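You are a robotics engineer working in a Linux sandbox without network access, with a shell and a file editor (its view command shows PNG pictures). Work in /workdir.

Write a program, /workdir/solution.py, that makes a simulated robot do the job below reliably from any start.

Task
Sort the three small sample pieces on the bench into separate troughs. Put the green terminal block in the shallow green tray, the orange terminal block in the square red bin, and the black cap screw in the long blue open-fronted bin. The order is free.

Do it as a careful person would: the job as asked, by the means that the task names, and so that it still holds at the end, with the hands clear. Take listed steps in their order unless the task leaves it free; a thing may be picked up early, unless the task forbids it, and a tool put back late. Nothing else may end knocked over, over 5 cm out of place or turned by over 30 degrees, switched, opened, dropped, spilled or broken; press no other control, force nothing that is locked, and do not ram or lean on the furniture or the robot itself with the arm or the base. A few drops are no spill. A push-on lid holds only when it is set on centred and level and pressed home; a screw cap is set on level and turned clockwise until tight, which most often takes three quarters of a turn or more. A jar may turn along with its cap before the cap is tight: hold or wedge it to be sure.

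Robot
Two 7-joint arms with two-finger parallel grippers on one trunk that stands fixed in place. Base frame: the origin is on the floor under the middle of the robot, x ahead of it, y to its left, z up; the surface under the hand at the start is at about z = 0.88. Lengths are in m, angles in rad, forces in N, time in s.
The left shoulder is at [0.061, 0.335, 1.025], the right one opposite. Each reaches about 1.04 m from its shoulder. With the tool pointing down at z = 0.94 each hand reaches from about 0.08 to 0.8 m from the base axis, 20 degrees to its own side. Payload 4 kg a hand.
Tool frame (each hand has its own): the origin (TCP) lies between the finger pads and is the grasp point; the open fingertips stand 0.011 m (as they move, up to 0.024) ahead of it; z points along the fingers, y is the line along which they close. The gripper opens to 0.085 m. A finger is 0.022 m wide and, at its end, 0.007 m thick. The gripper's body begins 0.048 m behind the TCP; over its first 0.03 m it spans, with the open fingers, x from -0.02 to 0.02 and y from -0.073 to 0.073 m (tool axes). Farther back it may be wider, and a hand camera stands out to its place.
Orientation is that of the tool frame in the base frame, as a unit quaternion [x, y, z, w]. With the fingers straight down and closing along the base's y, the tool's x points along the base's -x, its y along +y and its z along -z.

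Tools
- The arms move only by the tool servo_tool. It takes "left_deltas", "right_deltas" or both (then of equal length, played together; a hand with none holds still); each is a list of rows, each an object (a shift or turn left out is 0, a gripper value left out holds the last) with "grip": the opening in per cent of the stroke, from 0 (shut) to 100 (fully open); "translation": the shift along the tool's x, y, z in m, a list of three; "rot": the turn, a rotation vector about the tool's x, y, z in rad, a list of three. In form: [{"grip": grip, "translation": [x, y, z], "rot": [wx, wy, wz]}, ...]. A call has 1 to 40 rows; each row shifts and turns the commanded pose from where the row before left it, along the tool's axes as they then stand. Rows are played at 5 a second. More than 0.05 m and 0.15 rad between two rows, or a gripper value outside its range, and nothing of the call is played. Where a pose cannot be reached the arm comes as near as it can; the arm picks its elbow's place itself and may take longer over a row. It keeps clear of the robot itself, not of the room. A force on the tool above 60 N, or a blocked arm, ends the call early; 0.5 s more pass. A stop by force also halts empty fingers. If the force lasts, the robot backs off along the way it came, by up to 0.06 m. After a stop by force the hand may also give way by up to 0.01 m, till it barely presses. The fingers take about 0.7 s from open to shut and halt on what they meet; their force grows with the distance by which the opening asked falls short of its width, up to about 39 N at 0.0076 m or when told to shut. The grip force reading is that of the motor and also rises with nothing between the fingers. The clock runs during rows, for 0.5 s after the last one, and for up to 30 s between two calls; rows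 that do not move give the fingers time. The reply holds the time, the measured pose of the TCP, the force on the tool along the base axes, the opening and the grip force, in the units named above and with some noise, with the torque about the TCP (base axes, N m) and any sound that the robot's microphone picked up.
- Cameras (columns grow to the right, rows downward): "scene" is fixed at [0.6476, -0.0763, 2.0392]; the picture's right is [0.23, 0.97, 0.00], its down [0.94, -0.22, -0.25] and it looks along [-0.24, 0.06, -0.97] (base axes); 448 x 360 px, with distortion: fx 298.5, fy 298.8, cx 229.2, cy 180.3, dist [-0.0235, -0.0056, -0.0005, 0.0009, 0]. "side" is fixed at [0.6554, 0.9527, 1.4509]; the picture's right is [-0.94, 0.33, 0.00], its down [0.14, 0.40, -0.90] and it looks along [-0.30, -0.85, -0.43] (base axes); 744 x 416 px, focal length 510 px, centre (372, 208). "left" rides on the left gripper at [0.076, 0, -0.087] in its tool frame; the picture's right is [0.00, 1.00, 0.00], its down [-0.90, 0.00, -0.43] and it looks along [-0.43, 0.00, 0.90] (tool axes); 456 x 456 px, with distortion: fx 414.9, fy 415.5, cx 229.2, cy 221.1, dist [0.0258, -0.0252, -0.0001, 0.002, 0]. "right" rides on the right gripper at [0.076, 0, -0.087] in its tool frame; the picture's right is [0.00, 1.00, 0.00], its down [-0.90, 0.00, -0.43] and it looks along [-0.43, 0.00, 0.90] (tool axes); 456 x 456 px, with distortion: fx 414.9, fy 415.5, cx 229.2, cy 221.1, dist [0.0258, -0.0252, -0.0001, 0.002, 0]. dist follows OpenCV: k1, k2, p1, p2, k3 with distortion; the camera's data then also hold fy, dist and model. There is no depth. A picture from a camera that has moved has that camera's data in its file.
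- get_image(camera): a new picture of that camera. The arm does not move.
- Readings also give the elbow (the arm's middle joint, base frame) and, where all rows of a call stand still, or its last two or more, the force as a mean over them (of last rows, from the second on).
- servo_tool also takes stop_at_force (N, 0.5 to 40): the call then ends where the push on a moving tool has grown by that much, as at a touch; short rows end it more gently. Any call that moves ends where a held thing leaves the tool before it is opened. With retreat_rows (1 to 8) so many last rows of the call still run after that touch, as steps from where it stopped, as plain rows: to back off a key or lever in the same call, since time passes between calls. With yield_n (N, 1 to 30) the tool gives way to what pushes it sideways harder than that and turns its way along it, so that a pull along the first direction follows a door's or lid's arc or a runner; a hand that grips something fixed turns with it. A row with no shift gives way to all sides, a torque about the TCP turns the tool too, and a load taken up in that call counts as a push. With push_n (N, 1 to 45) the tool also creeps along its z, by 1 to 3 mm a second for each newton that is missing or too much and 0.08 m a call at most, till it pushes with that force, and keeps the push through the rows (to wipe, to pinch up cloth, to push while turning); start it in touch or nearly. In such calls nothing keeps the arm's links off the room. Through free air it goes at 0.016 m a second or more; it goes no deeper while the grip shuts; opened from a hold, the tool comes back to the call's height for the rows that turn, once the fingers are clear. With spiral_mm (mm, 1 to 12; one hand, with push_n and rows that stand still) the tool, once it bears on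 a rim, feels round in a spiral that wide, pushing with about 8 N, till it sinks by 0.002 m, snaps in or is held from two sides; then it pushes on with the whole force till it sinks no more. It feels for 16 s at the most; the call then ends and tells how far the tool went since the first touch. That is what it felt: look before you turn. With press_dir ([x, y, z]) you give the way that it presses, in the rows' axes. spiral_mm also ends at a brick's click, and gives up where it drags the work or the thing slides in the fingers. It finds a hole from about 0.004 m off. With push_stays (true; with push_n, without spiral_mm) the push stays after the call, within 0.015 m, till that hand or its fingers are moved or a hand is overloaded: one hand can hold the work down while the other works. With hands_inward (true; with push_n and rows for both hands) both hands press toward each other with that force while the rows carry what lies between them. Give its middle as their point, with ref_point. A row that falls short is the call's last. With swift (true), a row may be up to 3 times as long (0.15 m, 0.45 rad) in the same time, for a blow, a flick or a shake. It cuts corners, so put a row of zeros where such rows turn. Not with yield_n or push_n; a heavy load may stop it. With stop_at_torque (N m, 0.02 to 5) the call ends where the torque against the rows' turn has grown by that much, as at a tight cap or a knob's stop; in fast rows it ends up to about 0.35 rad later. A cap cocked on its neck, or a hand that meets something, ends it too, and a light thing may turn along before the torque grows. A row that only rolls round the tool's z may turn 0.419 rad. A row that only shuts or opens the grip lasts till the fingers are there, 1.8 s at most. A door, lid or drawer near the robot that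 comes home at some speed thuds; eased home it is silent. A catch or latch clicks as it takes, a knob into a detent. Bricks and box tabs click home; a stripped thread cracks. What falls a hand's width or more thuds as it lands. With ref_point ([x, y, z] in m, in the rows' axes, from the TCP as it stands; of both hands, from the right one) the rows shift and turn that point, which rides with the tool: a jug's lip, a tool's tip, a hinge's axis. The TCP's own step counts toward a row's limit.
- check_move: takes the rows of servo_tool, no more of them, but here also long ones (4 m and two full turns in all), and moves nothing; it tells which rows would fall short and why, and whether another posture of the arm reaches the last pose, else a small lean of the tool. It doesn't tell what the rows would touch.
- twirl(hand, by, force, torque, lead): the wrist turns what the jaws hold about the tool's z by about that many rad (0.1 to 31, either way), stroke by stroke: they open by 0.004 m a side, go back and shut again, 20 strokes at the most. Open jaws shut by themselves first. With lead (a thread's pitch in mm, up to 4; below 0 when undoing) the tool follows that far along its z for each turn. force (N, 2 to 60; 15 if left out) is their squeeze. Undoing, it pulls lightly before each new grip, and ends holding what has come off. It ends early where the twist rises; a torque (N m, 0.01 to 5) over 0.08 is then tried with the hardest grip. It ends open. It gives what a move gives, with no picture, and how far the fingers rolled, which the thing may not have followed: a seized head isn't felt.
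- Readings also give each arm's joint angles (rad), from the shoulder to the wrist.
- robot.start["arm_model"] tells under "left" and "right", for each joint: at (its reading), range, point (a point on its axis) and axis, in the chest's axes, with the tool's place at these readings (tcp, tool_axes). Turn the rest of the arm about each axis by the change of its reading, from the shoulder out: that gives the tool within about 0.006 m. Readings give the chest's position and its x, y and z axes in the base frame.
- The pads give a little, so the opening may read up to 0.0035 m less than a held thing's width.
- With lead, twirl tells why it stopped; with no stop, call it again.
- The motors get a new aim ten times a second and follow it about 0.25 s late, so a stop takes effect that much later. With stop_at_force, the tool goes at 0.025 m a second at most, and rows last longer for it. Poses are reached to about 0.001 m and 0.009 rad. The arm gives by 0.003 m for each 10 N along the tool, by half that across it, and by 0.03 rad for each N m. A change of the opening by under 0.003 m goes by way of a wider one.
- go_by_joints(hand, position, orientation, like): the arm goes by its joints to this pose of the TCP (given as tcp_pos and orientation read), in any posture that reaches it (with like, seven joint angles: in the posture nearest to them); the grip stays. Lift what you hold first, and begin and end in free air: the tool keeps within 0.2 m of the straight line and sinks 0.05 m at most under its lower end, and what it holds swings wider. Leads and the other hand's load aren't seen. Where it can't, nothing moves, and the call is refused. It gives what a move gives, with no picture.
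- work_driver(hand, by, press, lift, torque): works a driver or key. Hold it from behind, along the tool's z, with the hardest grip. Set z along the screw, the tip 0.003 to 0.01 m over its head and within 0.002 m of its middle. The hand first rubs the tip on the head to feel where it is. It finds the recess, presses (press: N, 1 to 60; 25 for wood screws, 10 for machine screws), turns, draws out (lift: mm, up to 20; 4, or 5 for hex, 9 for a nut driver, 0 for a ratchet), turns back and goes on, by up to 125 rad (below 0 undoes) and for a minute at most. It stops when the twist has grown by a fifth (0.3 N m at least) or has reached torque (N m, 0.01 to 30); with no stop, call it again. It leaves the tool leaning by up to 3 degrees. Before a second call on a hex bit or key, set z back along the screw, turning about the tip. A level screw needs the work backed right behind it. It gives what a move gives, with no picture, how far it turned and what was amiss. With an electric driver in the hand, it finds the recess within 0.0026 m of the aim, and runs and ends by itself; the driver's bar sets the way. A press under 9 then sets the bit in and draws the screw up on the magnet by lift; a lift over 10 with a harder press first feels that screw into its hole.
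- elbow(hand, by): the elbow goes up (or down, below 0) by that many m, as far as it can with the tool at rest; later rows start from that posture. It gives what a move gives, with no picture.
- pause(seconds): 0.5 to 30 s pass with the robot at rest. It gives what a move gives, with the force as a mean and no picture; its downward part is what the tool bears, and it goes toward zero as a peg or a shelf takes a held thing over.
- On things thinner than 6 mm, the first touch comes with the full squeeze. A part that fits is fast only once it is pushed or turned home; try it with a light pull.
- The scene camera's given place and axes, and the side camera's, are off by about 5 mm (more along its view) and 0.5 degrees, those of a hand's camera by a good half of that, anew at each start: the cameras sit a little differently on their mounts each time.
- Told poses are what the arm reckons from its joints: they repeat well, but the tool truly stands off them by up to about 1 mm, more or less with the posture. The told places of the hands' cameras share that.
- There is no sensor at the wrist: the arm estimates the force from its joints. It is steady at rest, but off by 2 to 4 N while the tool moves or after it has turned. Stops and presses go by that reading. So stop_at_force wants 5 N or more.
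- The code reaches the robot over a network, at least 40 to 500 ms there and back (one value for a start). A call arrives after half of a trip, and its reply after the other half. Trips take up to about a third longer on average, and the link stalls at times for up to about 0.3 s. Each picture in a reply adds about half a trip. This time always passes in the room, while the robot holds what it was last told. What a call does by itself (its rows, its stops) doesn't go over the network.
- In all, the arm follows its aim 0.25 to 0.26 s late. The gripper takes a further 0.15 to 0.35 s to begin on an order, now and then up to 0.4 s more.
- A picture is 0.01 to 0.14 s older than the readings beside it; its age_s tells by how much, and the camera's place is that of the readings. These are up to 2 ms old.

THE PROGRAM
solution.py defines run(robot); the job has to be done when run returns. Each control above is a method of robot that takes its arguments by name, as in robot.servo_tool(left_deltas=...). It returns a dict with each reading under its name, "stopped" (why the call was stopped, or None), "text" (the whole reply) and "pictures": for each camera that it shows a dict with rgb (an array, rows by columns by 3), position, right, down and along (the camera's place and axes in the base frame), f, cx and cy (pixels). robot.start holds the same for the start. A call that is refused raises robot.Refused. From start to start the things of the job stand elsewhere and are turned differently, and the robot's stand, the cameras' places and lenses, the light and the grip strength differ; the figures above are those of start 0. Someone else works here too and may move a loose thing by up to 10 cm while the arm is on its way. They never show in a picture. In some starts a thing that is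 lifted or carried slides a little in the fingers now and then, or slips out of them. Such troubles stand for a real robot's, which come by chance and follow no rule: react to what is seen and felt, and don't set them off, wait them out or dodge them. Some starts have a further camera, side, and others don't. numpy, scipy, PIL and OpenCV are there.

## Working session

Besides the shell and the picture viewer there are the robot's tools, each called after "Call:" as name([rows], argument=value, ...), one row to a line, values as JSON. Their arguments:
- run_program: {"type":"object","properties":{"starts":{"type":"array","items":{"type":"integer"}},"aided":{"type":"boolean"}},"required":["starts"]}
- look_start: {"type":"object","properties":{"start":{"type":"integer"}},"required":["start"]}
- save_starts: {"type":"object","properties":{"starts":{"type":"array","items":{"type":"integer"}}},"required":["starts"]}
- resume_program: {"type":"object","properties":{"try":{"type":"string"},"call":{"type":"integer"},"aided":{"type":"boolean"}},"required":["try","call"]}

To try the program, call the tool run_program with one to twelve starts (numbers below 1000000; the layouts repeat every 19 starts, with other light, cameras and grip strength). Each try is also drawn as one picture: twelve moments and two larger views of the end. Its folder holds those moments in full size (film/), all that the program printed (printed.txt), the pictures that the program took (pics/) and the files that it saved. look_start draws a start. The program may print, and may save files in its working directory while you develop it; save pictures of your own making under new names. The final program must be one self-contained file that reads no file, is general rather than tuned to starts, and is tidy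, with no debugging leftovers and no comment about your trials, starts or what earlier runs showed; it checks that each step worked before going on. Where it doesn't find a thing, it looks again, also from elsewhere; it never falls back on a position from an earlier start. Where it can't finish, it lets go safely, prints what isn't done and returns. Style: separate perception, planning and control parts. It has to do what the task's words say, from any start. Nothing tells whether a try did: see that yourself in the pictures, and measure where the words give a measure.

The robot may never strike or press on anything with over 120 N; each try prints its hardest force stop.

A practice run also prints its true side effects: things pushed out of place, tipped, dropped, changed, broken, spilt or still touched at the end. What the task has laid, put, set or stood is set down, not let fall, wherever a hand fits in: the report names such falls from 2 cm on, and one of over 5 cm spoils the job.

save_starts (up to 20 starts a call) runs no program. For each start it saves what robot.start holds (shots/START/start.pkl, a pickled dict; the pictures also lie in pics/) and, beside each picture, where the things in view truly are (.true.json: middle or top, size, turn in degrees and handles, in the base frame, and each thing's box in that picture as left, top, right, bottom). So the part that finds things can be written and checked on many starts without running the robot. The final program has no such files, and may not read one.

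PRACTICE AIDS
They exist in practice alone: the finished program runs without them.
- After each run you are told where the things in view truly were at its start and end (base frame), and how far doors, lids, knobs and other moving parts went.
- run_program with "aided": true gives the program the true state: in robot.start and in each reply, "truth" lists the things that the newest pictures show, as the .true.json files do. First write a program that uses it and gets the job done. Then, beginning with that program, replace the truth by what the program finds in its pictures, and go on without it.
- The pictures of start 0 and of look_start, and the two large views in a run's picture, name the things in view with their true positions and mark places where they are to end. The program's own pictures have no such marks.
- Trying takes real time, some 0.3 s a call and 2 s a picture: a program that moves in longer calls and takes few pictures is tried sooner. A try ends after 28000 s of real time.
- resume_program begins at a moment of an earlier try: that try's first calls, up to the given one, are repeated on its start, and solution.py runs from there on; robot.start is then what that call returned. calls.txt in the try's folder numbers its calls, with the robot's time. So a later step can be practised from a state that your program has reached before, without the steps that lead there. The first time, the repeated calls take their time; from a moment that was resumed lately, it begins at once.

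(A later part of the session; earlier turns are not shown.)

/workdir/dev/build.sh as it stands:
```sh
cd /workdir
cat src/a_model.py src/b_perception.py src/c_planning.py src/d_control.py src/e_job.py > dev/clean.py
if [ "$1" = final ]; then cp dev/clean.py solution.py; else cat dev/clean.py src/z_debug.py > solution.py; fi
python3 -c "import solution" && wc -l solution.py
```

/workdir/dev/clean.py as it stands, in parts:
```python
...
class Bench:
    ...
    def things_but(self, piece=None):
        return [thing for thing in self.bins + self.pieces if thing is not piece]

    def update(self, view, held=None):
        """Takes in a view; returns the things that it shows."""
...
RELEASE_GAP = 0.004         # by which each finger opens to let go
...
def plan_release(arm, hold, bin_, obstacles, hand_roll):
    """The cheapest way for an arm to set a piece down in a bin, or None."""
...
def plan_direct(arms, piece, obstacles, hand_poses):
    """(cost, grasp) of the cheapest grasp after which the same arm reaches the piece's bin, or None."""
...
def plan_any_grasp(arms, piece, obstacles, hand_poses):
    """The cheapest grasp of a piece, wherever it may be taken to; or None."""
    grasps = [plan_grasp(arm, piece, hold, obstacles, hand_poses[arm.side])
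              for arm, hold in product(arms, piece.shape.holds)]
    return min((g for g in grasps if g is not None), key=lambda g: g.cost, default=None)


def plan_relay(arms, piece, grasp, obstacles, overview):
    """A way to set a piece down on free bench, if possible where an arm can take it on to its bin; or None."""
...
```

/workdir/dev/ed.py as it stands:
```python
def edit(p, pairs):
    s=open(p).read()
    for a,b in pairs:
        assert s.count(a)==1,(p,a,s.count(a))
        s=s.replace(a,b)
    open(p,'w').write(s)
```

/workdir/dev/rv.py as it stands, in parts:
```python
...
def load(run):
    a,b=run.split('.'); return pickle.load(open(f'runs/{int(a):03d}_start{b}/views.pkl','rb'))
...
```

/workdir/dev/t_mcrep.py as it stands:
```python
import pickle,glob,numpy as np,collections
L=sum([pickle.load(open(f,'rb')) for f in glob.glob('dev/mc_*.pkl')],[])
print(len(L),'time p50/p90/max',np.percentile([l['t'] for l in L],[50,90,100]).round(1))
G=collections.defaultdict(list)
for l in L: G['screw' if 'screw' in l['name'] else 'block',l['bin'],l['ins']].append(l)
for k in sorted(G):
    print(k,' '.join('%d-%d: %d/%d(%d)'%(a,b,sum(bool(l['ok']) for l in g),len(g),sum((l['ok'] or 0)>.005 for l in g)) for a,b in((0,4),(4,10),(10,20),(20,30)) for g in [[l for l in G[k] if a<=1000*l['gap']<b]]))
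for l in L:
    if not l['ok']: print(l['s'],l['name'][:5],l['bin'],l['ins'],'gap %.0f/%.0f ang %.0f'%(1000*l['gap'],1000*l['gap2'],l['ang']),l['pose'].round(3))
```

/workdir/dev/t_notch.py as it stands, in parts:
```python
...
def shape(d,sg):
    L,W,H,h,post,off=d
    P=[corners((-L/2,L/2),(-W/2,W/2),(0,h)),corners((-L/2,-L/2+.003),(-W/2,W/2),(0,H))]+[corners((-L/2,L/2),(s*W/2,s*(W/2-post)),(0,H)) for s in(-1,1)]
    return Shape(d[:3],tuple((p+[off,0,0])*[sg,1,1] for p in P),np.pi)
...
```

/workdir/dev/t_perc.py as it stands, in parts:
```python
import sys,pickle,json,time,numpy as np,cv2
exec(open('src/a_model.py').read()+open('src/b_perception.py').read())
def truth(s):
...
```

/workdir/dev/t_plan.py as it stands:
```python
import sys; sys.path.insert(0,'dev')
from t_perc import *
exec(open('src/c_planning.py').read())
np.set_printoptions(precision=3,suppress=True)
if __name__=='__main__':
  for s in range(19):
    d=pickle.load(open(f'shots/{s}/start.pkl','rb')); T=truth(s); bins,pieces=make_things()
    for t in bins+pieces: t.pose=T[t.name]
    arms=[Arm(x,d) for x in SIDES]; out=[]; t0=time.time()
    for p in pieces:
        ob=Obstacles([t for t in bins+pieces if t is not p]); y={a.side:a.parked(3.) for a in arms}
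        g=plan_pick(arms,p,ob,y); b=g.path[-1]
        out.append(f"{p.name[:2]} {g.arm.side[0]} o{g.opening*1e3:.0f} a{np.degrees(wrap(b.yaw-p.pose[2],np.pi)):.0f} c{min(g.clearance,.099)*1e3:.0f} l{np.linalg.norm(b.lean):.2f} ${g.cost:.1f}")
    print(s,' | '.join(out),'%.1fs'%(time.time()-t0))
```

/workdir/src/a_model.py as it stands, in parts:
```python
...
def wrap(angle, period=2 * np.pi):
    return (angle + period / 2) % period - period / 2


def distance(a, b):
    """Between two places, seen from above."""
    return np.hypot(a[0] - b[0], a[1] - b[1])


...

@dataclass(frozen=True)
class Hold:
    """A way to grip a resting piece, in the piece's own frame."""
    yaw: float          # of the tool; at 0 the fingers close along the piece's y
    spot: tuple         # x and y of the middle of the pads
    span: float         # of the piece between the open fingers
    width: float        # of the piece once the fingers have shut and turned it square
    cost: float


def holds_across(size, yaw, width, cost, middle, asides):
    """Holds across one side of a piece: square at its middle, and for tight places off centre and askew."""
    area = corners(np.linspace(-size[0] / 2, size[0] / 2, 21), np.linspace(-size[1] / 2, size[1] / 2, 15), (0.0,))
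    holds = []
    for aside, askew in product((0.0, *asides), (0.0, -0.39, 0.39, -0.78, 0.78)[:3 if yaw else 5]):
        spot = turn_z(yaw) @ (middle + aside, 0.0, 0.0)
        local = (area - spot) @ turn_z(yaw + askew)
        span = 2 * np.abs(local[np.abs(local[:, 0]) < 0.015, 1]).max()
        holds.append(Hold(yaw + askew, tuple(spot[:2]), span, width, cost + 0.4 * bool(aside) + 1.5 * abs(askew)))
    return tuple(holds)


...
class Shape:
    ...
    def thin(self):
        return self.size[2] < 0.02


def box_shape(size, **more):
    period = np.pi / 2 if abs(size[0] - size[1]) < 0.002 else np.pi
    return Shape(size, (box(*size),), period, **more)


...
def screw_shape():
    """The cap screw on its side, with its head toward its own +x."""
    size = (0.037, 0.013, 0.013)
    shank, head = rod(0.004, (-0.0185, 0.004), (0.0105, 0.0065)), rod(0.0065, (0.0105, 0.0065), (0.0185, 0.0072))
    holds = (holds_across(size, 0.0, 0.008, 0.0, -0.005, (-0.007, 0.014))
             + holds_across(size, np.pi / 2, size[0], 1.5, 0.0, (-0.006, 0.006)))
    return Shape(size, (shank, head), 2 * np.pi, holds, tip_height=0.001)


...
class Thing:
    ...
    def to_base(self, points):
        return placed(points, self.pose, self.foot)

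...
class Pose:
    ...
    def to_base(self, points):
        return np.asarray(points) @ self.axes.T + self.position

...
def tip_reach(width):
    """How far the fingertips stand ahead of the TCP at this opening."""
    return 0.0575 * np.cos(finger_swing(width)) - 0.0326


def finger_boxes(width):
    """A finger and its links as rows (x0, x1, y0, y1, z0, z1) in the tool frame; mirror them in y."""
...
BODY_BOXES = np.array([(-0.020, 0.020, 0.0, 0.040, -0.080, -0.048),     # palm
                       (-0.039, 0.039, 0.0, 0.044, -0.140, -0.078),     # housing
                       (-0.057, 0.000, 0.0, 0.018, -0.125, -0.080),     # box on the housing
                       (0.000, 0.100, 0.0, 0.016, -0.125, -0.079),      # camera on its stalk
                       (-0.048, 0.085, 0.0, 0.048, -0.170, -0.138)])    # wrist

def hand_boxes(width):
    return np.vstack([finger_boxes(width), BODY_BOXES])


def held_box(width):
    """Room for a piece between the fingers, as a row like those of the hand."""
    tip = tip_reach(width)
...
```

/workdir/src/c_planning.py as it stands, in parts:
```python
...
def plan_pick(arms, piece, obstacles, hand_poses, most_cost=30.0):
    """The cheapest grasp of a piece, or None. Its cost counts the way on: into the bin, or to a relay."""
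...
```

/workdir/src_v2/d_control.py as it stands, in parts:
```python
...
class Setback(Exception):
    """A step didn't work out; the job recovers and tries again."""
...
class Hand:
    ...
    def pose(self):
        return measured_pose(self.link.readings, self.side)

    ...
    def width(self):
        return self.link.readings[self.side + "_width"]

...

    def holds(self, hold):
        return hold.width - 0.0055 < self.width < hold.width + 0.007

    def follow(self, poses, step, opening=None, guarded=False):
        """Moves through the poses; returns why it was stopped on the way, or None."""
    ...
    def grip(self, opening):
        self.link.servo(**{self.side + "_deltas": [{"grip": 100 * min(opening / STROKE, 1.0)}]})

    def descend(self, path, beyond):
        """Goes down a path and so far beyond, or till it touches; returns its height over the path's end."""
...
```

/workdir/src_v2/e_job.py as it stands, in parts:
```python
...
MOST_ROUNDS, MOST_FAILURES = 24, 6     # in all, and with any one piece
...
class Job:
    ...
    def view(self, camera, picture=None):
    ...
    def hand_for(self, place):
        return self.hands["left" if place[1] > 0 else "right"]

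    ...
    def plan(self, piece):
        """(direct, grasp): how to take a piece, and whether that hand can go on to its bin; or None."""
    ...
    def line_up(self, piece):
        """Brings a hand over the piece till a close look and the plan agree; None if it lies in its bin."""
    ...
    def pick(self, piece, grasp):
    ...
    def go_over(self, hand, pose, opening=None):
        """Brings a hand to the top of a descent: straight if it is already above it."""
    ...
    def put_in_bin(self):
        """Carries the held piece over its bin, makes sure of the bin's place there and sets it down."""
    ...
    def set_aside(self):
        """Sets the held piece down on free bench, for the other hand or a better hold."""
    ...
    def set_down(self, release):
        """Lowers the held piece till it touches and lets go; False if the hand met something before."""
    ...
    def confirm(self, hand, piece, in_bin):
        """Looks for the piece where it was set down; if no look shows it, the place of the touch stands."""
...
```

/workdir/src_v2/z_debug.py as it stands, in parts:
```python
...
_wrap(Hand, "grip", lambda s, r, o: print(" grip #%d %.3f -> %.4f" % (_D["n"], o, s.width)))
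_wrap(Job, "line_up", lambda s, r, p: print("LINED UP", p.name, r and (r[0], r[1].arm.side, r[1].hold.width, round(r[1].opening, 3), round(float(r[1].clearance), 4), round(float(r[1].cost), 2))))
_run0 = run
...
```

```bash
cd /workdir && python3 - <<'F'
import sys; sys.path.insert(0,'dev')
from ed import edit
edit('src/a_model.py',[
('''def hand_boxes(width):
    return np.vstack([finger_boxes(width), BODY_BOXES])
''','''def hand_boxes(width):
    """The room that the hand takes, with that between its fingers."""
    fingers = finger_boxes(width)
    fingers[:, 2] = 0.0
    return np.vstack([fingers, BODY_BOXES])
'''),
])
F
export OMP_NUM_THREADS=1; python3 dev/t_plan.py; time (python3 dev/t_mc.py 1 150 & python3 dev/t_mc.py 2 150; wait); python3 dev/t_mcrep.py; cat src/e_job.py
```

```text
0 gr l o55 a-90 c21 l0.00 $0.9 | or r o55 a90 c21 l0.00 $1.0 | bl l o31 a-0 c24 l0.00 $1.6 2.6s
1 gr l o45 a0 c45 l0.00 $0.6 | or r o45 a0 c26 l0.00 $0.6 | bl l o31 a-0 c13 l0.11 $2.2 0.3s
2 gr l o45 a-0 c22 l0.00 $0.6 | or r o45 a0 c28 l0.00 $0.4 | bl l o31 a0 c18 l0.00 $1.8 0.3s
3 gr l o45 a0 c77 l0.00 $0.5 | or r o57 a22 c13 l0.00 $1.3 | bl l o31 a-0 c71 l0.00 $1.8 0.3s
4 gr l o45 a0 c30 l0.00 $0.8 | or r o45 a-0 c39 l0.00 $0.6 | bl l o31 a0 c99 l0.00 $1.6 0.2s
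5 gr l o45 a0 c20 l0.00 $0.7 | or r o45 a0 c48 l0.00 $0.4 | bl l o31 a0 c99 l0.00 $1.8 0.3s
6 gr l o45 a0 c80 l0.00 $0.4 | or r o45 a0 c26 l0.00 $0.4 | bl l o31 a0 c8 l0.11 $2.9 0.4s
7 gr l o45 a-0 c99 l0.00 $0.4 | or r o39 a0 c15 l0.00 $0.7 | bl l o31 a0 c16 l0.00 $1.9 0.4s
8 gr l o45 a0 c25 l0.00 $0.5 | or r o45 a0 c93 l0.00 $0.5 | bl l o43 a22 c12 l0.15 $3.8 0.7s
9 gr r o45 a0 c45 l0.00 $0.5 | or r o45 a0 c24 l0.00 $0.6 | bl l o31 a0 c25 l0.00 $1.9 0.3s
10 gr l o45 a0 c99 l0.00 $0.4 | or r o45 a0 c26 l0.00 $0.5 | bl l o31 a0 c81 l0.00 $1.7 0.3s
11 gr r o45 a0 c62 l0.00 $0.8 | or r o39 a-0 c12 l0.23 $1.9 | bl l o31 a0 c23 l0.00 $2.0 0.9s
12 gr l o45 a0 c25 l0.00 $0.5 | or r o57 a-22 c19 l0.00 $1.2 | bl l o31 a0 c68 l0.00 $1.4 0.4s
13 gr l o45 a-0 c39 l0.00 $0.6 | or r o45 a0 c82 l0.00 $0.6 | bl l o20 a0 c5 l0.11 $3.7 0.6s
14 gr l o45 a0 c61 l0.00 $0.4 | or r o45 a0 c14 l0.19 $1.0 | bl l o31 a0 c59 l0.00 $1.6 0.3s
15 gr l o45 a0 c20 l0.00 $0.6 | or r o57 a-22 c15 l0.00 $1.3 | bl l o31 a0 c12 l0.00 $1.6 0.4s
16 gr l o45 a0 c99 l0.00 $0.6 | or r o45 a0 c12 l0.00 $1.2 | bl l o31 a0 c24 l0.00 $1.9 0.3s
17 gr r o45 a0 c99 l0.00 $0.7 | or r o45 a0 c99 l0.00 $0.3 | bl l o31 a0 c45 l0.00 $1.8 0.5s
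18 gr l o45 a0 c30 l0.00 $0.5 | or r o45 a0 c41 l0.00 $0.5 | bl l o31 a0 c37 l0.00 $1.7 0.4s
300 time p50/p90/max [0.5 2.2 7.1]
('block', 'blue bin', False) 0-4: 1/1(1) 4-10: 0/0(0) 10-20: 1/1(1) 20-30: 7/7(7)
('block', 'green tray', False) 0-4: 15/15(14) 4-10: 19/19(18) 10-20: 29/29(29) 20-30: 30/30(30)
('block', 'red bin', False) 0-4: 5/5(5) 4-10: 9/9(8) 10-20: 18/18(18) 20-30: 22/22(22)
('screw', 'blue bin', False) 0-4: 4/7(4) 4-10: 19/19(15) 10-20: 17/17(17) 20-30: 36/37(35)
('screw', 'green tray', False) 0-4: 9/10(7) 4-10: 5/7(2) 10-20: 20/21(15) 20-30: 14/14(13)
('screw', 'green tray', True) 0-4: 1/2(1) 4-10: 0/0(0) 10-20: 3/3(1) 20-30: 0/0(0)
('screw', 'red bin', False) 0-4: 0/0(0) 4-10: 0/0(0) 10-20: 3/3(3) 20-30: 3/3(3)
('screw', 'red bin', True) 0-4: 0/1(0) 4-10: 0/0(0) 10-20: 0/0(0) 20-30: 0/0(0)
17 black blue bin False gap 1/106 ang 73 [0.588 0.15  2.201]
8 black red bin True gap 3/118 ang 61 [ 0.622 -0.225  1.017]
1 black green tray False gap 4/156 ang 15 [0.543 0.06  1.835]
3 black blue bin False gap 1/140 ang 0 [0.541 0.26  1.128]
1 black blue bin False gap 21/23 ang 85 [0.601 0.2   5.542]
9 black green tray True gap 0/210 ang 42 [0.488 0.048 6.115]
1 black green tray False gap 6/7 ang 9 [0.676 0.184 1.421]
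1 black green tray False gap 14/19 ang 75 [0.604 0.185 3.402]
13 black green tray False gap 5/58 ang 73 [0.546 0.125 3.445]
14 black blue bin False gap 2/173 ang 3 [0.564 0.219 6.136]


# =============================================================================
# Job
# =============================================================================

MOST_ROUNDS, MOST_FAILURES = 24, 6     # in all, and with any one piece
MOST_TWIST = 0.6
LEG = 16                    # poses of a route that are played before the arm's twist is checked
LOOK_WIDTH = 0.07           # opening of an empty hand that looks about
HIGH_LOOK, LOW_LOOK, BIN_LOOK = 0.17, 0.06, 0.065   # fingertips over what is looked at
SET_DOWN_SLACK = 0.015      # a touch this far over the floor still counts as the piece's


class Job:
    """Sorts the pieces one by one, looking before and after each step."""

    def __init__(self, robot):
        self.link = Link(robot)
        self.arms = [Arm(side, robot.start) for side in SIDES]
        self.hands = {arm.side: Hand(self.link, arm) for arm in self.arms}
        self.bench = Bench()
        self.greys = dict.fromkeys((*SIDES, "scene"), np.float32([170, 170, 170]))
        self.mounts = {}        # measured shift of each hand's camera, in tool axes
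        self.load = None        # (hand, piece, grasp) while a piece is held
        self.failures = dict.fromkeys(self.bench.pieces, 0)

    def run(self):
        try:
            self.sort_all()
        finally:
            self.finish()

    def sort_all(self):
        for camera in ("scene", *SIDES):
            self.bench.update(self.view(camera, self.link.readings["pictures"][camera]))
        in_doubt = True
        for _ in range(MOST_ROUNDS):
            piece = None
            try:
                self.recover()
                if in_doubt or not self.waiting():
                    self.survey()
                piece = self.next_piece()
                if piece is None:
                    return
                self.sort(piece)
                in_doubt = False
            except Setback as setback:
                print(f"{piece.name if piece else 'between pieces'}: {setback}")
                in_doubt = True
                if piece is not None:
                    self.failures[piece] += 1

    def finish(self):
        for step in (self.recover, self.let_go, self.park_both):
            try:
                step()
            except Setback as setback:
                print(setback)
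        for piece in self.bench.pieces:
            print(f"{piece.name} is in the {piece.goal.name}" if piece.sorted
                  else f"NOT DONE: {piece.name} is not known to be in the {piece.goal.name}")

    # --- looking ---

    def view(self, camera, picture=None):
        shift = np.zeros(3)
        if camera in self.mounts:
            shift = self.hands[camera].pose.axes @ self.mounts[camera]
        view = View(camera, picture or self.link.picture(camera), self.link.readings, shift,
                    self.greys[camera], self.load[0].side if self.load else None)
        self.greys[camera] = view.grey
        return view

    def observe(self, camera):
        """Takes a picture; returns the things that it shows."""
        return self.bench.update(self.view(camera), self.load[1] if self.load else None)

    def look(self, hand, target, rise, yaw=None, opening=LOOK_WIDTH):
        """Looks down on a place with a hand's camera; returns the things seen."""
        if yaw is None:
            yaw = hand.arm.bearing(target) + np.clip(hand.roll, 0.7, 2 * np.pi - 0.7)
        opening = None if self.load else opening
        pose = plan_look(hand.arm, target, yaw, rise, opening or hand.width, self.obstacles())
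        if pose is None:
            return set()
        self.travel(hand, pose, opening)
        return self.observe(hand.side)

    def survey(self):
        """Looks over the whole bench with the arms out of the way."""
        self.park_both()
        view = self.bench.overview = self.view("scene")
        self.bench.update(view)
        self.bench.doubt_sorted(view)

    def search(self, thing):
        """Looks for a thing whose place is unknown: from above, then with the hands all over the bench."""
        expected = self.bench.expected.get(thing, np.array([0.55, 0.0]))
        places = [np.array([x, y, BENCH_Z]) for x in (0.38, 0.58) for y in np.arange(-0.34, 0.52, 0.17)]
        places += [bin_.middle for bin_ in self.bench.bins if bin_.pose is not None]
        for place in [None] + sorted(places, key=lambda place: distance(place, expected)):
            if place is None:
                self.survey()
            else:
                self.look(self.hand_for(place), place, BENCH_Z + 0.22 - place[2])
            if thing.pose is not None:
                return
        raise Setback(f"the {thing.name} is nowhere to be seen")

    def calibrate(self, hand, piece):
        """Measures the hand camera's mounting error by looking at a piece from all round."""
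        self.mounts.pop(hand.side, None)
        target, sightings = piece.middle, []
        rolls = np.pi + np.array([-0.75, -0.25, 0.25, 0.75]) * np.pi
        for roll in rolls if hand.roll < np.pi else rolls[::-1]:
            if piece in self.look(hand, target, HIGH_LOOK, hand.arm.bearing(target) + roll):
                sightings.append((hand.pose.axes, piece.pose))
        if not sightings:
            self.bench.lose(piece)
            raise Setback("it isn't where it was seen")
        shift = mount_shift(sightings)
        if shift is not None:
            self.mounts[hand.side] = shift
        elif self.failures[piece] < 2:
            raise Setback("the looks at it from all round don't agree")

    # --- moving ---

    def obstacles(self, but=None):
        return Obstacles(self.bench.things_but(self.load[1] if self.load else but))

    def hand_for(self, place):
        return self.hands["left" if place[1] > 0 else "right"]

    def travel(self, hand, goal, opening=None, alone=True):
        """Moves a hand through free air to a pose, with the other hand out of the way."""
        if alone:
            self.park(self.hands["right" if hand.side == "left" else "left"])
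        for _ in range(12):
            self.unwind(hand)
            route = plan_route(hand.arm, hand.commanded, hand.roll, goal, max(hand.width, opening or 0),
                               self.obstacles())
            if route is None:
                break
            last = len(route) < 1.5 * LEG
            self.move(hand, route if last else route[:LEG], TRAVEL_STEP, opening)
            if last:
                return
        raise Setback(f"no way for the {hand.side} hand")

    def move(self, hand, poses, step, opening=None):
        stopped = hand.follow(poses, step, opening)
        self.check_load()
        if stopped:
            raise Setback(f"the {hand.side} hand was stopped: {stopped}")

    def unwind(self, hand):
        """Straightens an arm that has wound up, with its hand well above all that stands near."""
        if hand.twist < MOST_TWIST:
            return
        pose = hand.commanded
        short = self.obstacles().top_near(pose.position, 0.15) + 0.09 - pose.position[2]
        if short > 0.005:
            high = hand.arm.leaning_to_reach(pose.shifted(short * UP))
            if high is None:
                return
            self.move(hand, [high], TRAVEL_STEP)
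        hand.straighten()
        self.check_load()

    def park(self, hand):
        pose = hand.arm.parked(hand.roll)
        if np.linalg.norm(hand.pose.position - pose.position) > 0.03:
            self.travel(hand, pose, alone=False)

    def park_both(self):
        for hand in self.hands.values():
            self.park(hand)

    def check_load(self):
        if self.load and self.load[0].is_shut:
            hand, piece, _ = self.load
            self.load = None
            self.bench.lose(piece, hand.pose.position)
            hand.grip(2 * RELEASE_GAP)
            raise Setback("it left the fingers")

    def recover(self):
        """After a setback: brings the hands up into free air and sets down what is still held."""
        for hand in self.hands.values():
            if hand.ascend():
                raise Setback(f"the {hand.side} hand can't rise")
        self.check_load()
        if self.load:
            self.observe("scene")
            self.set_aside()

    def let_go(self):
        """Lowers what is still held onto whatever lies below, and opens there."""
        if self.load:
            hand, _, grasp = self.load
            top = hand.commanded
            hand.descend([top, top.shifted((BENCH_Z + 0.03 - top.position[2]) * UP)], 0.012)
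            hand.grip(grasp.hold.width + 2 * RELEASE_GAP)
            self.load = None
            hand.ascend()

    # --- sorting one piece ---

    def waiting(self):
        return [p for p in self.bench.pieces if not p.sorted and self.failures[p] < MOST_FAILURES]

    def next_piece(self):
        """The piece that is easiest to take now; taking it may make room for the others."""
        def effort(piece):
            known = piece.pose is not None and piece.goal.pose is not None
            plan = self.plan(piece) if known else None
            return self.failures[piece] + (20 if plan is None else plan[1].cost)
        return min(self.waiting(), key=effort, default=None)

    def plan(self, piece):
        """(direct, grasp): how to take a piece, and whether that hand can go on to its bin; or None."""
        obstacles = self.obstacles(piece)
        poses = {side: hand.commanded for side, hand in self.hands.items()}
        direct = plan_direct(self.arms, piece, obstacles, poses)
        if direct is not None:
            return True, direct[1]
        grasp = plan_any_grasp(self.arms, piece, obstacles, poses)
        return None if grasp is None else (False, grasp)

    def sort(self, piece):
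        for thing in (piece.goal, piece):
            if thing.pose is None:
                self.search(thing)
        plan = self.line_up(piece)
        if plan is None:
            piece.sorted = True
            return
        direct, grasp = plan
        self.pick(piece, grasp)
        if direct:
            self.put_in_bin()
        else:
            self.set_aside()
        self.confirm(self.hands[grasp.arm.side], piece, direct)

    def line_up(self, piece):
        """Brings a hand over the piece till a close look and the plan agree; None if it lies in its bin."""
        for _ in range(6):
            plan = self.plan(piece)
            hand = self.hands[plan[1].arm.side] if plan else self.hand_for(piece.pose)
            if hand.side not in self.mounts and not piece.goal.covers(piece.pose):
                self.calibrate(hand, piece)
                plan = self.plan(piece)
                if plan and plan[1].arm is not hand.arm:
                    continue
            before = piece.pose
            if plan is None or not piece.sharp:
                seen = self.look(hand, piece.middle, HIGH_LOOK)
            else:
                seen = self.look(hand, piece.middle, LOW_LOOK, plan[1].path[-1].yaw, plan[1].opening + 0.012)
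            if piece not in seen:
                if not self.find_again(hand, piece):
                    self.bench.lose(piece)
                    raise Setback("it isn't where it was seen")
            elif piece.goal.covers(piece.pose):
                return None
            elif distance(before, piece.pose) < 0.012:
                low = hand.pose.position[2] < BENCH_Z + HIGH_LOOK + 0.02
                self.observe("scene")
                plan = self.plan(piece)
                if plan is None:
                    raise Setback("no hand fits round it")
                if low and plan[1].arm is hand.arm:
                    return plan
        raise Setback("it can't be lined up with a hand")

    def find_again(self, hand, piece):
        """Whether looks from higher up and from two sides show a piece that one look didn't."""
        target = piece.middle
        rolls = sorted((np.pi / 2, 3 * np.pi / 2), key=lambda roll: abs(roll - hand.roll))
        return any(piece in self.look(hand, target, HIGH_LOOK, hand.arm.bearing(target) + roll) for roll in rolls)

    def pick(self, piece, grasp):
        hand = self.hands[grasp.arm.side]
        self.go_over(hand, grasp.path[0], grasp.opening)
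        thin = grasp.hold.tip_height < 0.003
        height = hand.descend(grasp.path, 0.004 if thin else 0.0)
        if height > 0.004:
            raise Setback("the fingers met something on the way down")
        if thin:
            hand.follow([hand.commanded.shifted(0.001 * UP)], TOUCH_STEP)
        hand.grip(0.0)
        if not hand.holds(grasp.hold):
            width = hand.width
            hand.grip(grasp.opening)
            raise Setback(f"the fingers shut to {width:.3f} m, which isn't its width")
        self.load = hand, piece, grasp
        stopped = hand.ascend()
        self.check_load()
        if stopped:
            raise Setback(f"the lift was stopped: {stopped}")

    def go_over(self, hand, pose, opening=None):
        """Brings a hand to the top of a descent: straight if it is already above it."""
        if (distance(hand.commanded.position, pose.position) < 0.02
                and abs(wrap(hand.commanded.yaw - pose.yaw)) < 0.3):
            self.move(hand, [pose], TRAVEL_STEP / 2, opening)
        else:
            self.travel(hand, pose, opening)
        if opening is not None and abs(hand.width - opening) > 0.003:
            hand.grip(opening)

    def put_in_bin(self):
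        """Carries the held piece over its bin, makes sure of the bin's place there and sets it down."""
        hand, piece, grasp = self.load
        bin_, sure = piece.goal, False
        rise = max(BIN_LOOK, BENCH_Z + HIGH_LOOK - bin_.top)
        for _ in range(7):
            release = plan_release(hand.arm, grasp.hold, bin_, self.obstacles(), hand.roll)
            if release is None:
                raise Setback(f"the hand doesn't fit into the {bin_.name} from here")
            before, bottom = bin_.pose, release.path[-1]
            if sure:
                self.go_over(hand, release.path[0])
                if still_stands(self.view(hand.side), bin_, self.bench.bins) and self.set_down(release):
                    return
                sure = False
                continue
            seen = self.look(hand, np.array([*bottom.position[:2], bin_.top]), rise, bottom.yaw)
            firm = bin_ in seen and bin_.spread < max(0.003, release.clearance / 3)
            if not firm:
                self.observe("scene")
                rise = min(rise + 0.04, BENCH_Z + 0.29 - bin_.top)
            sure = firm and not has_moved(bin_, before, 0.025, 0.15)
        raise Setback(f"it couldn't be set down in the {bin_.name}")

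    def set_aside(self):
        """Sets the held piece down on free bench, for the other hand or a better hold."""
        hand, piece, grasp = self.load
        for _ in range(3):
            release = plan_relay(self.arms, piece, grasp, self.obstacles(), self.bench.overview)
            if release is None:
                break
            bottom = release.path[-1]
            self.look(hand, np.array([*bottom.position[:2], BENCH_Z]), LOW_LOOK + 0.03, bottom.yaw)
            if self.obstacles().clearance(bottom, hand_boxes(release.opening)) > release.clearance - 0.005:
                self.go_over(hand, release.path[0])
                if self.set_down(release):
                    return
        raise Setback("no free place to set it down")

    def set_down(self, release):
        """Lowers the held piece till it touches and lets go; False if the hand met something before."""
        hand, piece, grasp = self.load
        height = hand.descend(release.path, 0.008)
        self.check_load()
        landed = height < SET_DOWN_SLACK
        if landed:
            hand.grip(release.opening)
            self.load = None
            piece.pose = np.array([*hand.pose.position[:2], hand.pose.yaw + grasp.piece_yaw])
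            self.bench.expected[piece] = piece.pose[:2]
        if hand.ascend():
            raise Setback(f"the {hand.side} hand can't rise")
        return landed

    def confirm(self, hand, piece, in_bin):
        """Looks for the piece where it was set down; if no look shows it, the place of the touch stands."""
        if piece not in self.look(hand, piece.middle, 2 * LOW_LOOK) and not self.find_again(hand, piece):
            print(f"{piece.name}: felt to be set down, but not seen there")
        piece.sorted = piece.goal.covers(piece.pose)
        if in_bin and not piece.sorted:
            raise Setback(f"it lies outside the {piece.goal.name}")


def run(robot):
    Job(robot).run()
real	2m21.949s
user	4m28.175s
sys	0m1.665s
```

```bash
cd /workdir && python3 - <<'F'
import sys; sys.path.insert(0,'dev')
from ed import edit
edit('src/a_model.py',[
("cost + 0.4 * bool(aside) + 1.5 * abs(askew)","cost + 50 * abs(aside) + 1.5 * abs(askew)"),
("1.5, 0.0, (-0.006, 0.006))","1.5, 0.0, (-0.005, 0.005, -0.01, 0.01))"),
("""        return self.size[2] < 0.02
""","""        return self.size[2] < 0.02

    def could_measure(self, width):
        \"\"\"Whether fingers that shut on this shape could stop at this width.\"\"\"
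        widths = [hold.width for hold in self.holds]
        return min(widths) - 0.004 < width < max(widths) + 0.01
"""),
])
edit('src/d_control.py',[
('''    def holds(self, hold):
        return hold.width - 0.0055 < self.width < hold.width + 0.007

''',''),
])
edit('src/e_job.py',[
("SET_DOWN_SLACK = 0.015  ","SET_DOWN_SLACK = 0.02   "),
('''class Job:
''','''@dataclass
class Load:
    """A piece in a hand."""
    hand: Hand
    piece: Thing
    yaw: float      # of the tool when it took the piece


class Job:
'''),
('''        self.load = None        # (hand, piece, grasp) while a piece is held
        self.failures = dict.fromkeys(self.bench.pieces, 0)
''','''        self.load = None
'''),
("self.failures[piece] += 1","piece.failures += 1"),
("self.load[0].side if self.load else None","self.load and self.load.hand.side"),
("self.bench.update(self.view(camera), self.load[1] if self.load else None)","self.bench.update(self.view(camera), self.load and self.load.piece)"),
("elif self.failures[piece] < 2:","elif piece.failures < 2:"),
("self.bench.things_but(self.load[1] if self.load else but)","self.bench.things_but(self.load.piece if self.load else but)"),
('''        if self.load and self.load[0].is_shut:
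            hand, piece, _ = self.load
            self.load = None
''','''        if self.load and self.load.hand.is_shut:
            hand, piece, self.load = self.load.hand, self.load.piece, None
'''),
('''            hand, _, grasp = self.load
            top = hand.commanded
''','''            hand = self.load.hand
            top = hand.commanded
'''),
("hand.grip(grasp.hold.width + 2 * RELEASE_GAP)","hand.grip(hand.width + 2 * RELEASE_GAP)"),
("not p.sorted and self.failures[p] < MOST_FAILURES","not p.sorted and p.failures < MOST_FAILURES"),
('''            plan = self.plan(piece) if known else None
            return self.failures[piece] + (20 if plan is None else plan[1].cost)
''','''            grasp = self.plan(piece) if known else None
            return piece.failures + (50 if grasp is None else grasp.cost)
'''),
('''        """(direct, grasp): how to take a piece, and whether that hand can go on to its bin; or None."""
        obstacles = self.obstacles(piece)
        poses = {side: hand.commanded for side, hand in self.hands.items()}
        direct = plan_direct(self.arms, piece, obstacles, poses)
        if direct is not None:
            return True, direct[1]
        grasp = plan_any_grasp(self.arms, piece, obstacles, poses)
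        return None if grasp is None else (False, grasp)
''','''        poses = {side: hand.commanded for side, hand in self.hands.items()}
        return plan_pick(self.arms, piece, self.obstacles(piece), poses)
'''),
('''        plan = self.line_up(piece)
        if plan is None:
            piece.sorted = True
            return
        direct, grasp = plan
        self.pick(piece, grasp)
        if direct:
            self.put_in_bin()
        else:
            self.set_aside()
        self.confirm(self.hands[grasp.arm.side], piece, direct)
''','''        grasp = self.line_up(piece)
        if grasp is None:
            piece.sorted = True
            return
        hand = self.hands[grasp.arm.side]
        self.pick(hand, piece, grasp)
        in_bin = self.put_in_bin()
        if not in_bin:
            self.set_aside()
        self.confirm(hand, piece, in_bin)
'''),
('''            plan = self.plan(piece)
            hand = self.hands[plan[1].arm.side] if plan else self.hand_for(piece.pose)
''','''            grasp = self.plan(piece)
            hand = self.hands[grasp.arm.side] if grasp else self.hand_for(piece.pose)
'''),
('''                plan = self.plan(piece)
                if plan and plan[1].arm is not hand.arm:
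''','''                grasp = self.plan(piece)
                if grasp and grasp.arm is not hand.arm:
'''),
("if plan is None or not piece.sharp:","if grasp is None or not piece.sharp:"),
("LOW_LOOK, plan[1].path[-1].yaw, plan[1].opening + 0.012)","LOW_LOOK, grasp.path[-1].yaw, grasp.opening + 0.012)"),
('''                plan = self.plan(piece)
                if plan is None:
                    raise Setback("no hand fits round it")
                if low and plan[1].arm is hand.arm:
                    return plan
''','''                grasp = self.plan(piece)
                if grasp is None:
                    raise Setback("no hand fits round it")
                if low and grasp.arm is hand.arm:
                    return grasp
'''),
('''    def pick(self, piece, grasp):
        hand = self.hands[grasp.arm.side]
        self.go_over(hand, grasp.path[0], grasp.opening)
        thin = grasp.hold.tip_height < 0.003
        height = hand.descend(grasp.path, 0.004 if thin else 0.0)
        if height > 0.004:
            raise Setback("the fingers met something on the way down")
        if thin:
''','''    def pick(self, hand, piece, grasp):
        """Takes a piece and lifts it. For a thin one the fingertips feel for the bench first."""
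        self.go_over(hand, grasp.path[0], grasp.opening)
        if hand.descend(grasp.path, 0.004 if piece.shape.thin else 0.0) > 0.004:
            raise Setback("the fingers met something on the way down")
        if piece.shape.thin:
'''),
("if not hand.holds(grasp.hold):","if not piece.shape.could_measure(hand.width):"),
("self.load = hand, piece, grasp\n","self.load = Load(hand, piece, hand.commanded.yaw)\n"),
('''        """Carries the held piece over its bin, makes sure of the bin's place there and sets it down."""
        hand, piece, grasp = self.load
''','''        """Carries the held piece over its bin, makes sure of the bin's place there and sets it down.

        Returns False, with the piece still held, where the hand can't get into the bin.
        """
        hand, piece = self.load.hand, self.load.piece
'''),
('''            release = plan_release(hand.arm, grasp.hold, bin_, self.obstacles(), hand.roll)
            if release is None:
                raise Setback(f"the hand doesn't fit into the {bin_.name} from here")
''','''            release = plan_release(hand.arm, piece, hand.width, self.obstacles(), hand.roll)
            if release is None:
                return False
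'''),
('''and self.set_down(release):
                    return
                sure''','''and self.set_down(release):
                    return True
                sure'''),
('''        hand, piece, grasp = self.load
        for _ in range(3):
            release = plan_relay(self.arms, piece, grasp, self.obstacles(), self.bench.overview)
''','''        hand, piece = self.load.hand, self.load.piece
        for _ in range(3):
            release = plan_relay(self.arms, piece, hand.arm, hand.width, self.load.yaw, self.obstacles(),
                                 self.bench.overview)
'''),
('''        hand, piece, grasp = self.load
        height = hand.descend(release.path, 0.008)
''','''        hand, piece = self.load.hand, self.load.piece
        height = hand.descend(release.path, 0.008)
'''),
('''            self.load = None
            piece.pose = np.array([*hand.pose.position[:2], hand.pose.yaw + grasp.piece_yaw])
            self.bench.expected[piece] = piece.pose[:2]
''','''            piece.pose = np.array([*hand.pose.position[:2], piece.pose[2] + hand.pose.yaw - self.load.yaw])
            self.bench.expected[piece], self.load = piece.pose[:2], None
'''),
])
edit('src/z_debug.py',[
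("r and (r[0], r[1].arm.side, r[1].hold.width, round(r[1].opening, 3), round(float(r[1].clearance), 4), round(float(r[1].cost), 2))",
 "r and '%s open %.0f askew %.0f off %.0f lean %.2f clear %.1f cost %.2f' % (r.arm.side, 1000 * r.opening, np.degrees(wrap(r.path[-1].yaw - p.pose[2], np.pi)), 1000 * distance(r.path[-1].to_base((0, 0, tip_reach(r.opening) - 0.006)), p.pose), np.linalg.norm(r.path[-1].lean), 1000 * r.clearance, r.cost)"),
])
F
sh dev/build.sh; python3 -m pyflakes dev/clean.py 2>&1 | head
```

```text
1564 solution.py
python3.13: No module named pyflakes
```

Call:
run_program(starts=[110,112,113,114,115,117,122,126], aided=true)

```text
start 110: the program ran to its end; ended at 171 s after 89 calls; force stops 0; side effects: none; picture: runs/011_start110/film.png
truly, at the start (base frame, m): terminal block middle [0.571, 0.18, 0.893], turned 128.0 degrees; green pass tray middle [0.532, 0.012, 0.902], turned 169.0 degrees; terminal block middle [0.428, -0.145, 0.893], turned 38.0 degrees; red reject bin middle [0.57, -0.225, 0.92], turned -90.0 degrees; cap screw middle [0.374, 0.232, 0.886], turned 27.0 degrees; screw bin middle [0.558, 0.36, 0.942], turned 127.0 degrees
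truly, at the end (base frame, m): terminal block middle [0.532, 0.01, 0.897], turned 79.0 degrees; green pass tray middle [0.532, 0.012, 0.902], turned 169.0 degrees; terminal block middle [0.564, -0.226, 0.897], turned 1.0 degrees; red reject bin middle [0.57, -0.225, 0.92], turned -90.0 degrees; cap screw middle [0.539, 0.351, 0.889], turned 40.0 degrees; screw bin middle [0.558, 0.36, 0.942], turned 127.0 degrees
truly, parts that move: parts scale tare button slides from 0 (shut) to 2 (open) mm: -0 at the start, -0 to -0 on the way, -0 at the end; home button slides from 0 (shut) to 4 (open) mm: -0 at the start, -0 to -0 on the way, -0 at the end; zero button slides from 0 (shut) to 4 (open) mm: -0 at the start, -0 to -0 on the way, -0 at the end; shuttle button slides from 0 (shut) to 4 (open) mm: -0 at the start, -0 to -0 on the way, -0 at the end; index button slides from 0 (shut) to 4 (open) mm: -0 at the start, -0 to -0 on the way, -0 at the end; station button slides from 0 (shut) to 4 (open) mm: -0 at the start, -0 to -0 on the way, -0 at the end; test button slides from 0 (shut) to 4 (open) mm: -0 at the start, -0 to -0 on the way, -0 at the end; emergency stop slides from 0 (shut) to 9 (open) mm: 0 at the start, 0 to 0 on the way, 0 at the end
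green terminal block is in the green tray
orange terminal block is in the red bin
black cap screw is in the blue bin
cpu 10 s

start 112: the program ran to its end; ended at 182 s after 93 calls; force stops 0; side effects: none; picture: runs/011_start112/film.png
truly, at the start (base frame, m): terminal block middle [0.399, -0.039, 0.893], turned -174.0 degrees; green pass tray middle [0.716, -0.085, 0.902], turned -8.0 degrees; terminal block middle [0.371, -0.247, 0.893], turned -79.0 degrees; red reject bin middle [0.677, -0.34, 0.92], turned -10.0 degrees; cap screw middle [0.501, 0.112, 0.886], turned 36.0 degrees; screw bin middle [0.676, 0.261, 0.942], turned 109.0 degrees
truly, at the end (base frame, m): terminal block middle [0.692, -0.082, 0.897], turned 172.0 degrees; green pass tray middle [0.716, -0.085, 0.902], turned -8.0 degrees; terminal block middle [0.677, -0.343, 0.897], turned -100.0 degrees; red reject bin middle [0.677, -0.34, 0.92], turned -10.0 degrees; cap screw middle [0.647, 0.251, 0.889], turned -161.0 degrees; screw bin middle [0.676, 0.261, 0.942], turned 109.0 degrees
truly, parts that move: top drawer slides from 0 (shut) to 420 (open) mm: 0 at the start, 0 to 0 on the way, 0 at the end; middle drawer slides from 0 (shut) to 420 (open) mm: 0 at the start, 0 to 0 on the way, 0 at the end; parts scale tare button slides from 0 (shut) to 2 (open) mm: -0 at the start, -0 to -0 on the way, -0 at the end; zero button slides from 0 (shut) to 4 (open) mm: -0 at the start, -0 to -0 on the way, -0 at the end; home button slides from 0 (shut) to 4 (open) mm: -0 at the start, -0 to -0 on the way, -0 at the end; shuttle button slides from 0 (shut) to 4 (open) mm: -0 at the start, -0 to -0 on the way, -0 at the end; emergency stop slides from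 0 (shut) to 9 (open) mm: 0 at the start, 0 to 0 on the way, 0 at the end; index button slides from 0 (shut) to 4 (open) mm: -0 at the start, -0 to -0 on the way, -0 at the end
green terminal block is in the green tray
orange terminal block is in the red bin
black cap screw is in the blue bin
cpu 9 s

start 113: the program ran to its end; ended at 158 s after 83 calls; force stops 0; side effects: none; picture: runs/011_start113/film.png
truly, at the start (base frame, m): terminal block middle [0.401, 0.09, 0.893], turned -167.0 degrees; green pass tray middle [0.643, 0.095, 0.902], turned -174.0 degrees; terminal block middle [0.34, -0.151, 0.893], turned 174.0 degrees; red reject bin middle [0.539, -0.264, 0.92], turned -149.0 degrees; cap screw middle [0.399, 0.171, 0.886], turned 114.0 degrees; screw bin middle [0.492, 0.449, 0.942], turned -126.0 degrees
truly, at the end (base frame, m): terminal block middle [0.644, 0.095, 0.897], turned -173.0 degrees; green pass tray middle [0.643, 0.095, 0.902], turned -173.0 degrees; terminal block middle [0.539, -0.265, 0.897], turned 121.0 degrees; red reject bin middle [0.539, -0.264, 0.92], turned -149.0 degrees; cap screw middle [0.461, 0.458, 0.89], turned 155.0 degrees; screw bin middle [0.492, 0.449, 0.942], turned -126.0 degrees
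truly, parts that move: top drawer slides from 0 (shut) to 420 (open) mm: 0 at the start, 0 to 0 on the way, 0 at the end; parts scale tare button slides from 0 (shut) to 2 (open) mm: -0 at the start, -0 to -0 on the way, -0 at the end; middle drawer slides from 0 (shut) to 420 (open) mm: 0 at the start, 0 to 0 on the way, 0 at the end; zero button slides from 0 (shut) to 4 (open) mm: -0 at the start, -0 to -0 on the way, -0 at the end; home button slides from 0 (shut) to 4 (open) mm: -0 at the start, -0 to -0 on the way, -0 at the end; shuttle button slides from 0 (shut) to 4 (open) mm: -0 at the start, -0 to -0 on the way, -0 at the end; index button slides from 0 (shut) to 4 (open) mm: -0 at the start, -0 to -0 on the way, -0 at the end; emergency stop slides from 0 (shut) to 9 (open) mm: 0 at the start, 0 to 0 on the way, 0 at the end
green terminal block is in the green tray
orange terminal block is in the red bin
black cap screw is in the blue bin
cpu 8 s

start 114: the program ran to its end; ended at 168 s after 83 calls; force stops 0; side effects: none; picture: runs/011_start114/film.png
truly, at the start (base frame, m): terminal block middle [0.395, 0.183, 0.893], turned 80.0 degrees; green pass tray middle [0.593, 0.007, 0.902], turned -92.0 degrees; terminal block middle [0.384, -0.168, 0.893], turned 2.0 degrees; red reject bin middle [0.416, -0.305, 0.92], turned -83.0 degrees; cap screw middle [0.341, 0.175, 0.886], turned 13.0 degrees; screw bin middle [0.461, 0.427, 0.942], turned -32.0 degrees
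truly, at the end (base frame, m): terminal block middle [0.593, 0.005, 0.897], turned 87.0 degrees; green pass tray middle [0.593, 0.007, 0.902], turned -92.0 degrees; terminal block middle [0.482, -0.283, 0.897], turned 6.0 degrees; red reject bin middle [0.481, -0.278, 0.92], turned -83.0 degrees; cap screw middle [0.449, 0.404, 0.889], turned 57.0 degrees; screw bin middle [0.461, 0.427, 0.942], turned -32.0 degrees
truly, parts that move: top drawer slides from 0 (shut) to 420 (open) mm: 0 at the start, 0 to 0 on the way, 0 at the end; parts scale tare button slides from 0 (shut) to 2 (open) mm: -0 at the start, -0 to -0 on the way, -0 at the end; middle drawer slides from 0 (shut) to 420 (open) mm: 0 at the start, 0 to 0 on the way, 0 at the end; zero button slides from 0 (shut) to 4 (open) mm: -0 at the start, -0 to -0 on the way, -0 at the end; home button slides from 0 (shut) to 4 (open) mm: -0 at the start, -0 to -0 on the way, -0 at the end; shuttle button slides from 0 (shut) to 4 (open) mm: -0 at the start, -0 to -0 on the way, -0 at the end; index button slides from 0 (shut) to 4 (open) mm: -0 at the start, -0 to -0 on the way, -0 at the end; emergency stop slides from 0 (shut) to 9 (open) mm: 0 at the start, 0 to 0 on the way, 0 at the end
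green terminal block is in the green tray
orange terminal block is in the red bin
black cap screw is in the blue bin
cpu 19 s

start 115: the program ran to its end; ended at 156 s after 87 calls; force stops 0; side effects: none; picture: runs/011_start115/film.png
truly, at the start (base frame, m): terminal block middle [0.454, 0.123, 0.893], turned 132.0 degrees; green pass tray middle [0.65, 0.03, 0.902], turned -90.0 degrees; terminal block middle [0.391, -0.055, 0.893], turned 110.0 degrees; red reject bin middle [0.462, -0.247, 0.92], turned -121.0 degrees; cap screw middle [0.498, 0.066, 0.886], turned 77.0 degrees; screw bin middle [0.665, 0.329, 0.942], turned -37.0 degrees
truly, at the end (base frame, m): terminal block middle [0.65, 0.028, 0.897], turned 90.0 degrees; green pass tray middle [0.65, 0.03, 0.902], turned -90.0 degrees; terminal block middle [0.462, -0.247, 0.897], turned 59.0 degrees; red reject bin middle [0.462, -0.247, 0.92], turned -121.0 degrees; cap screw middle [0.681, 0.356, 0.889], turned 57.0 degrees; screw bin middle [0.665, 0.329, 0.942], turned -37.0 degrees
truly, parts that move: top drawer slides from 0 (shut) to 420 (open) mm: 0 at the start, 0 to 0 on the way, 0 at the end; parts scale tare button slides from 0 (shut) to 2 (open) mm: -0 at the start, -0 to -0 on the way, -0 at the end; middle drawer slides from 0 (shut) to 420 (open) mm: 0 at the start, 0 to 0 on the way, 0 at the end; zero button slides from 0 (shut) to 4 (open) mm: -0 at the start, -0 to -0 on the way, -0 at the end; home button slides from 0 (shut) to 4 (open) mm: -0 at the start, -0 to -0 on the way, -0 at the end; shuttle button slides from 0 (shut) to 4 (open) mm: -0 at the start, -0 to -0 on the way, -0 at the end; index button slides from 0 (shut)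 to 4 (open) mm: -0 at the start, -0 to -0 on the way, -0 at the end; emergency stop slides from 0 (shut) to 9 (open) mm: 0 at the start, 0 to 0 on the way, 0 at the end
green terminal block is in the green tray
orange terminal block is in the red bin
black cap screw is in the blue bin
cpu 10 s

start 117: the program ran to its end; ended at 180 s after 93 calls; force stops 0; side effects: none; picture: runs/011_start117/film.png
truly, at the start (base frame, m): terminal block middle [0.37, 0.106, 0.893], turned 169.0 degrees; green pass tray middle [0.65, 0.011, 0.902], turned 2.0 degrees; terminal block middle [0.581, -0.137, 0.893], turned 46.0 degrees; red reject bin middle [0.623, -0.317, 0.92], turned -93.0 degrees; cap screw middle [0.382, -0.031, 0.886], turned 3.0 degrees; screw bin middle [0.495, 0.357, 0.942], turned 155.0 degrees
truly, at the end (base frame, m): terminal block middle [0.653, 0.011, 0.897], turned -178.0 degrees; green pass tray middle [0.65, 0.011, 0.902], turned 2.0 degrees; terminal block middle [0.623, -0.322, 0.897], turned 87.0 degrees; red reject bin middle [0.623, -0.317, 0.92], turned -93.0 degrees; cap screw middle [0.486, 0.337, 0.889], turned 66.0 degrees; screw bin middle [0.495, 0.357, 0.942], turned 155.0 degrees
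truly, parts that move: top drawer slides from 0 (shut) to 420 (open) mm: 0 at the start, 0 to 0 on the way, 0 at the end; parts scale tare button slides from 0 (shut) to 2 (open) mm: -0 at the start, -0 to -0 on the way, -0 at the end; zero button slides from 0 (shut) to 4 (open) mm: -0 at the start, -0 to -0 on the way, -0 at the end; home button slides from 0 (shut) to 4 (open) mm: -0 at the start, -0 to -0 on the way, -0 at the end; middle drawer slides from 0 (shut) to 420 (open) mm: 0 at the start, 0 to 0 on the way, 0 at the end
green terminal block is in the green tray
orange terminal block is in the red bin
black cap screw is in the blue bin
cpu 9 s

start 122: the program ran to its end; ended at 189 s after 93 calls; force stops 0; side effects: none; picture: runs/011_start122/film.png
truly, at the start (base frame, m): terminal block middle [0.473, 0.22, 0.893], turned -94.0 degrees; green pass tray middle [0.681, 0.056, 0.902], turned -79.0 degrees; terminal block middle [0.448, -0.12, 0.893], turned -40.0 degrees; red reject bin middle [0.697, -0.258, 0.92], turned -3.0 degrees; cap screw middle [0.559, -0.191, 0.886], turned -68.0 degrees; screw bin middle [0.645, 0.353, 0.942], turned -4.0 degrees
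truly, at the end (base frame, m): terminal block middle [0.68, 0.057, 0.897], turned -79.0 degrees; green pass tray middle [0.681, 0.056, 0.902], turned -79.0 degrees; terminal block middle [0.697, -0.258, 0.897], turned -93.0 degrees; red reject bin middle [0.697, -0.258, 0.92], turned -3.0 degrees; cap screw middle [0.647, 0.331, 0.89], turned 86.0 degrees; screw bin middle [0.645, 0.353, 0.942], turned -4.0 degrees
truly, parts that move: top drawer slides from 0 (shut) to 420 (open) mm: 0 at the start, 0 to 0 on the way, 0 at the end; parts scale tare button slides from 0 (shut) to 2 (open) mm: -0 at the start, -0 to -0 on the way, -0 at the end; zero button slides from 0 (shut) to 4 (open) mm: -0 at the start, -0 to -0 on the way, -0 at the end; home button slides from 0 (shut) to 4 (open) mm: -0 at the start, -0 to -0 on the way, -0 at the end; shuttle button slides from 0 (shut) to 4 (open) mm: -0 at the start, -0 to -0 on the way, -0 at the end; index button slides from 0 (shut) to 4 (open) mm: -0 at the start, -0 to -0 on the way, -0 at the end; emergency stop slides from 0 (shut) to 9 (open) mm: 0 at the start, 0 to 0 on the way, 0 at the end; station button slides from 0 (shut) to 4 (open) mm: -0 at the start, -0 to -0 on the way, -0 at the end
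green terminal block is in the green tray
orange terminal block is in the red bin
black cap screw is in the blue bin
cpu 11 s

start 126: the program ran to its end; ended at 155 s after 90 calls; force stops 0; side effects: none; picture: runs/011_start126/film.png
truly, at the start (base frame, m): terminal block middle [0.45, 0.149, 0.893], turned 76.0 degrees; green pass tray middle [0.628, 0.03, 0.902], turned -90.0 degrees; terminal block middle [0.4, -0.239, 0.893], turned -150.0 degrees; red reject bin middle [0.539, -0.277, 0.92], turned 93.0 degrees; cap screw middle [0.355, 0.262, 0.886], turned -165.0 degrees; screw bin middle [0.44, 0.469, 0.942], turned 86.0 degrees
truly, at the end (base frame, m): terminal block middle [0.628, 0.03, 0.897], turned 90.0 degrees; green pass tray middle [0.628, 0.03, 0.902], turned -90.0 degrees; terminal block middle [0.632, -0.249, 0.897], turned -177.0 degrees; red reject bin middle [0.632, -0.25, 0.92], turned 93.0 degrees; cap screw middle [0.408, 0.474, 0.89], turned 174.0 degrees; screw bin middle [0.44, 0.469, 0.942], turned 86.0 degrees
truly, parts that move: zero button slides from 0 (shut) to 4 (open) mm: -0 at the start, -0 to -0 on the way, -0 at the end; home button slides from 0 (shut) to 4 (open) mm: -0 at the start, -0 to -0 on the way, -0 at the end; parts scale tare button slides from 0 (shut) to 2 (open) mm: -0 at the start, -0 to -0 on the way, -0 at the end; shuttle button slides from 0 (shut) to 4 (open) mm: -0 at the start, -0 to -0 on the way, -0 at the end; top drawer slides from 0 (shut) to 420 (open) mm: 0 at the start, 0 to 0 on the way, 0 at the end; index button slides from 0 (shut) to 4 (open) mm: -0 at the start, -0 to -0 on the way, -0 at the end; emergency stop slides from 0 (shut) to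 9 (open) mm: 0 at the start, 0 to 0 on the way, 0 at the end; station button slides from 0 (shut) to 4 (open) mm: -0 at the start, -0 to -0 on the way, -0 at the end
green terminal block is in the green tray
orange terminal block is in the red bin
black cap screw is in the blue bin
cpu 9 s
```

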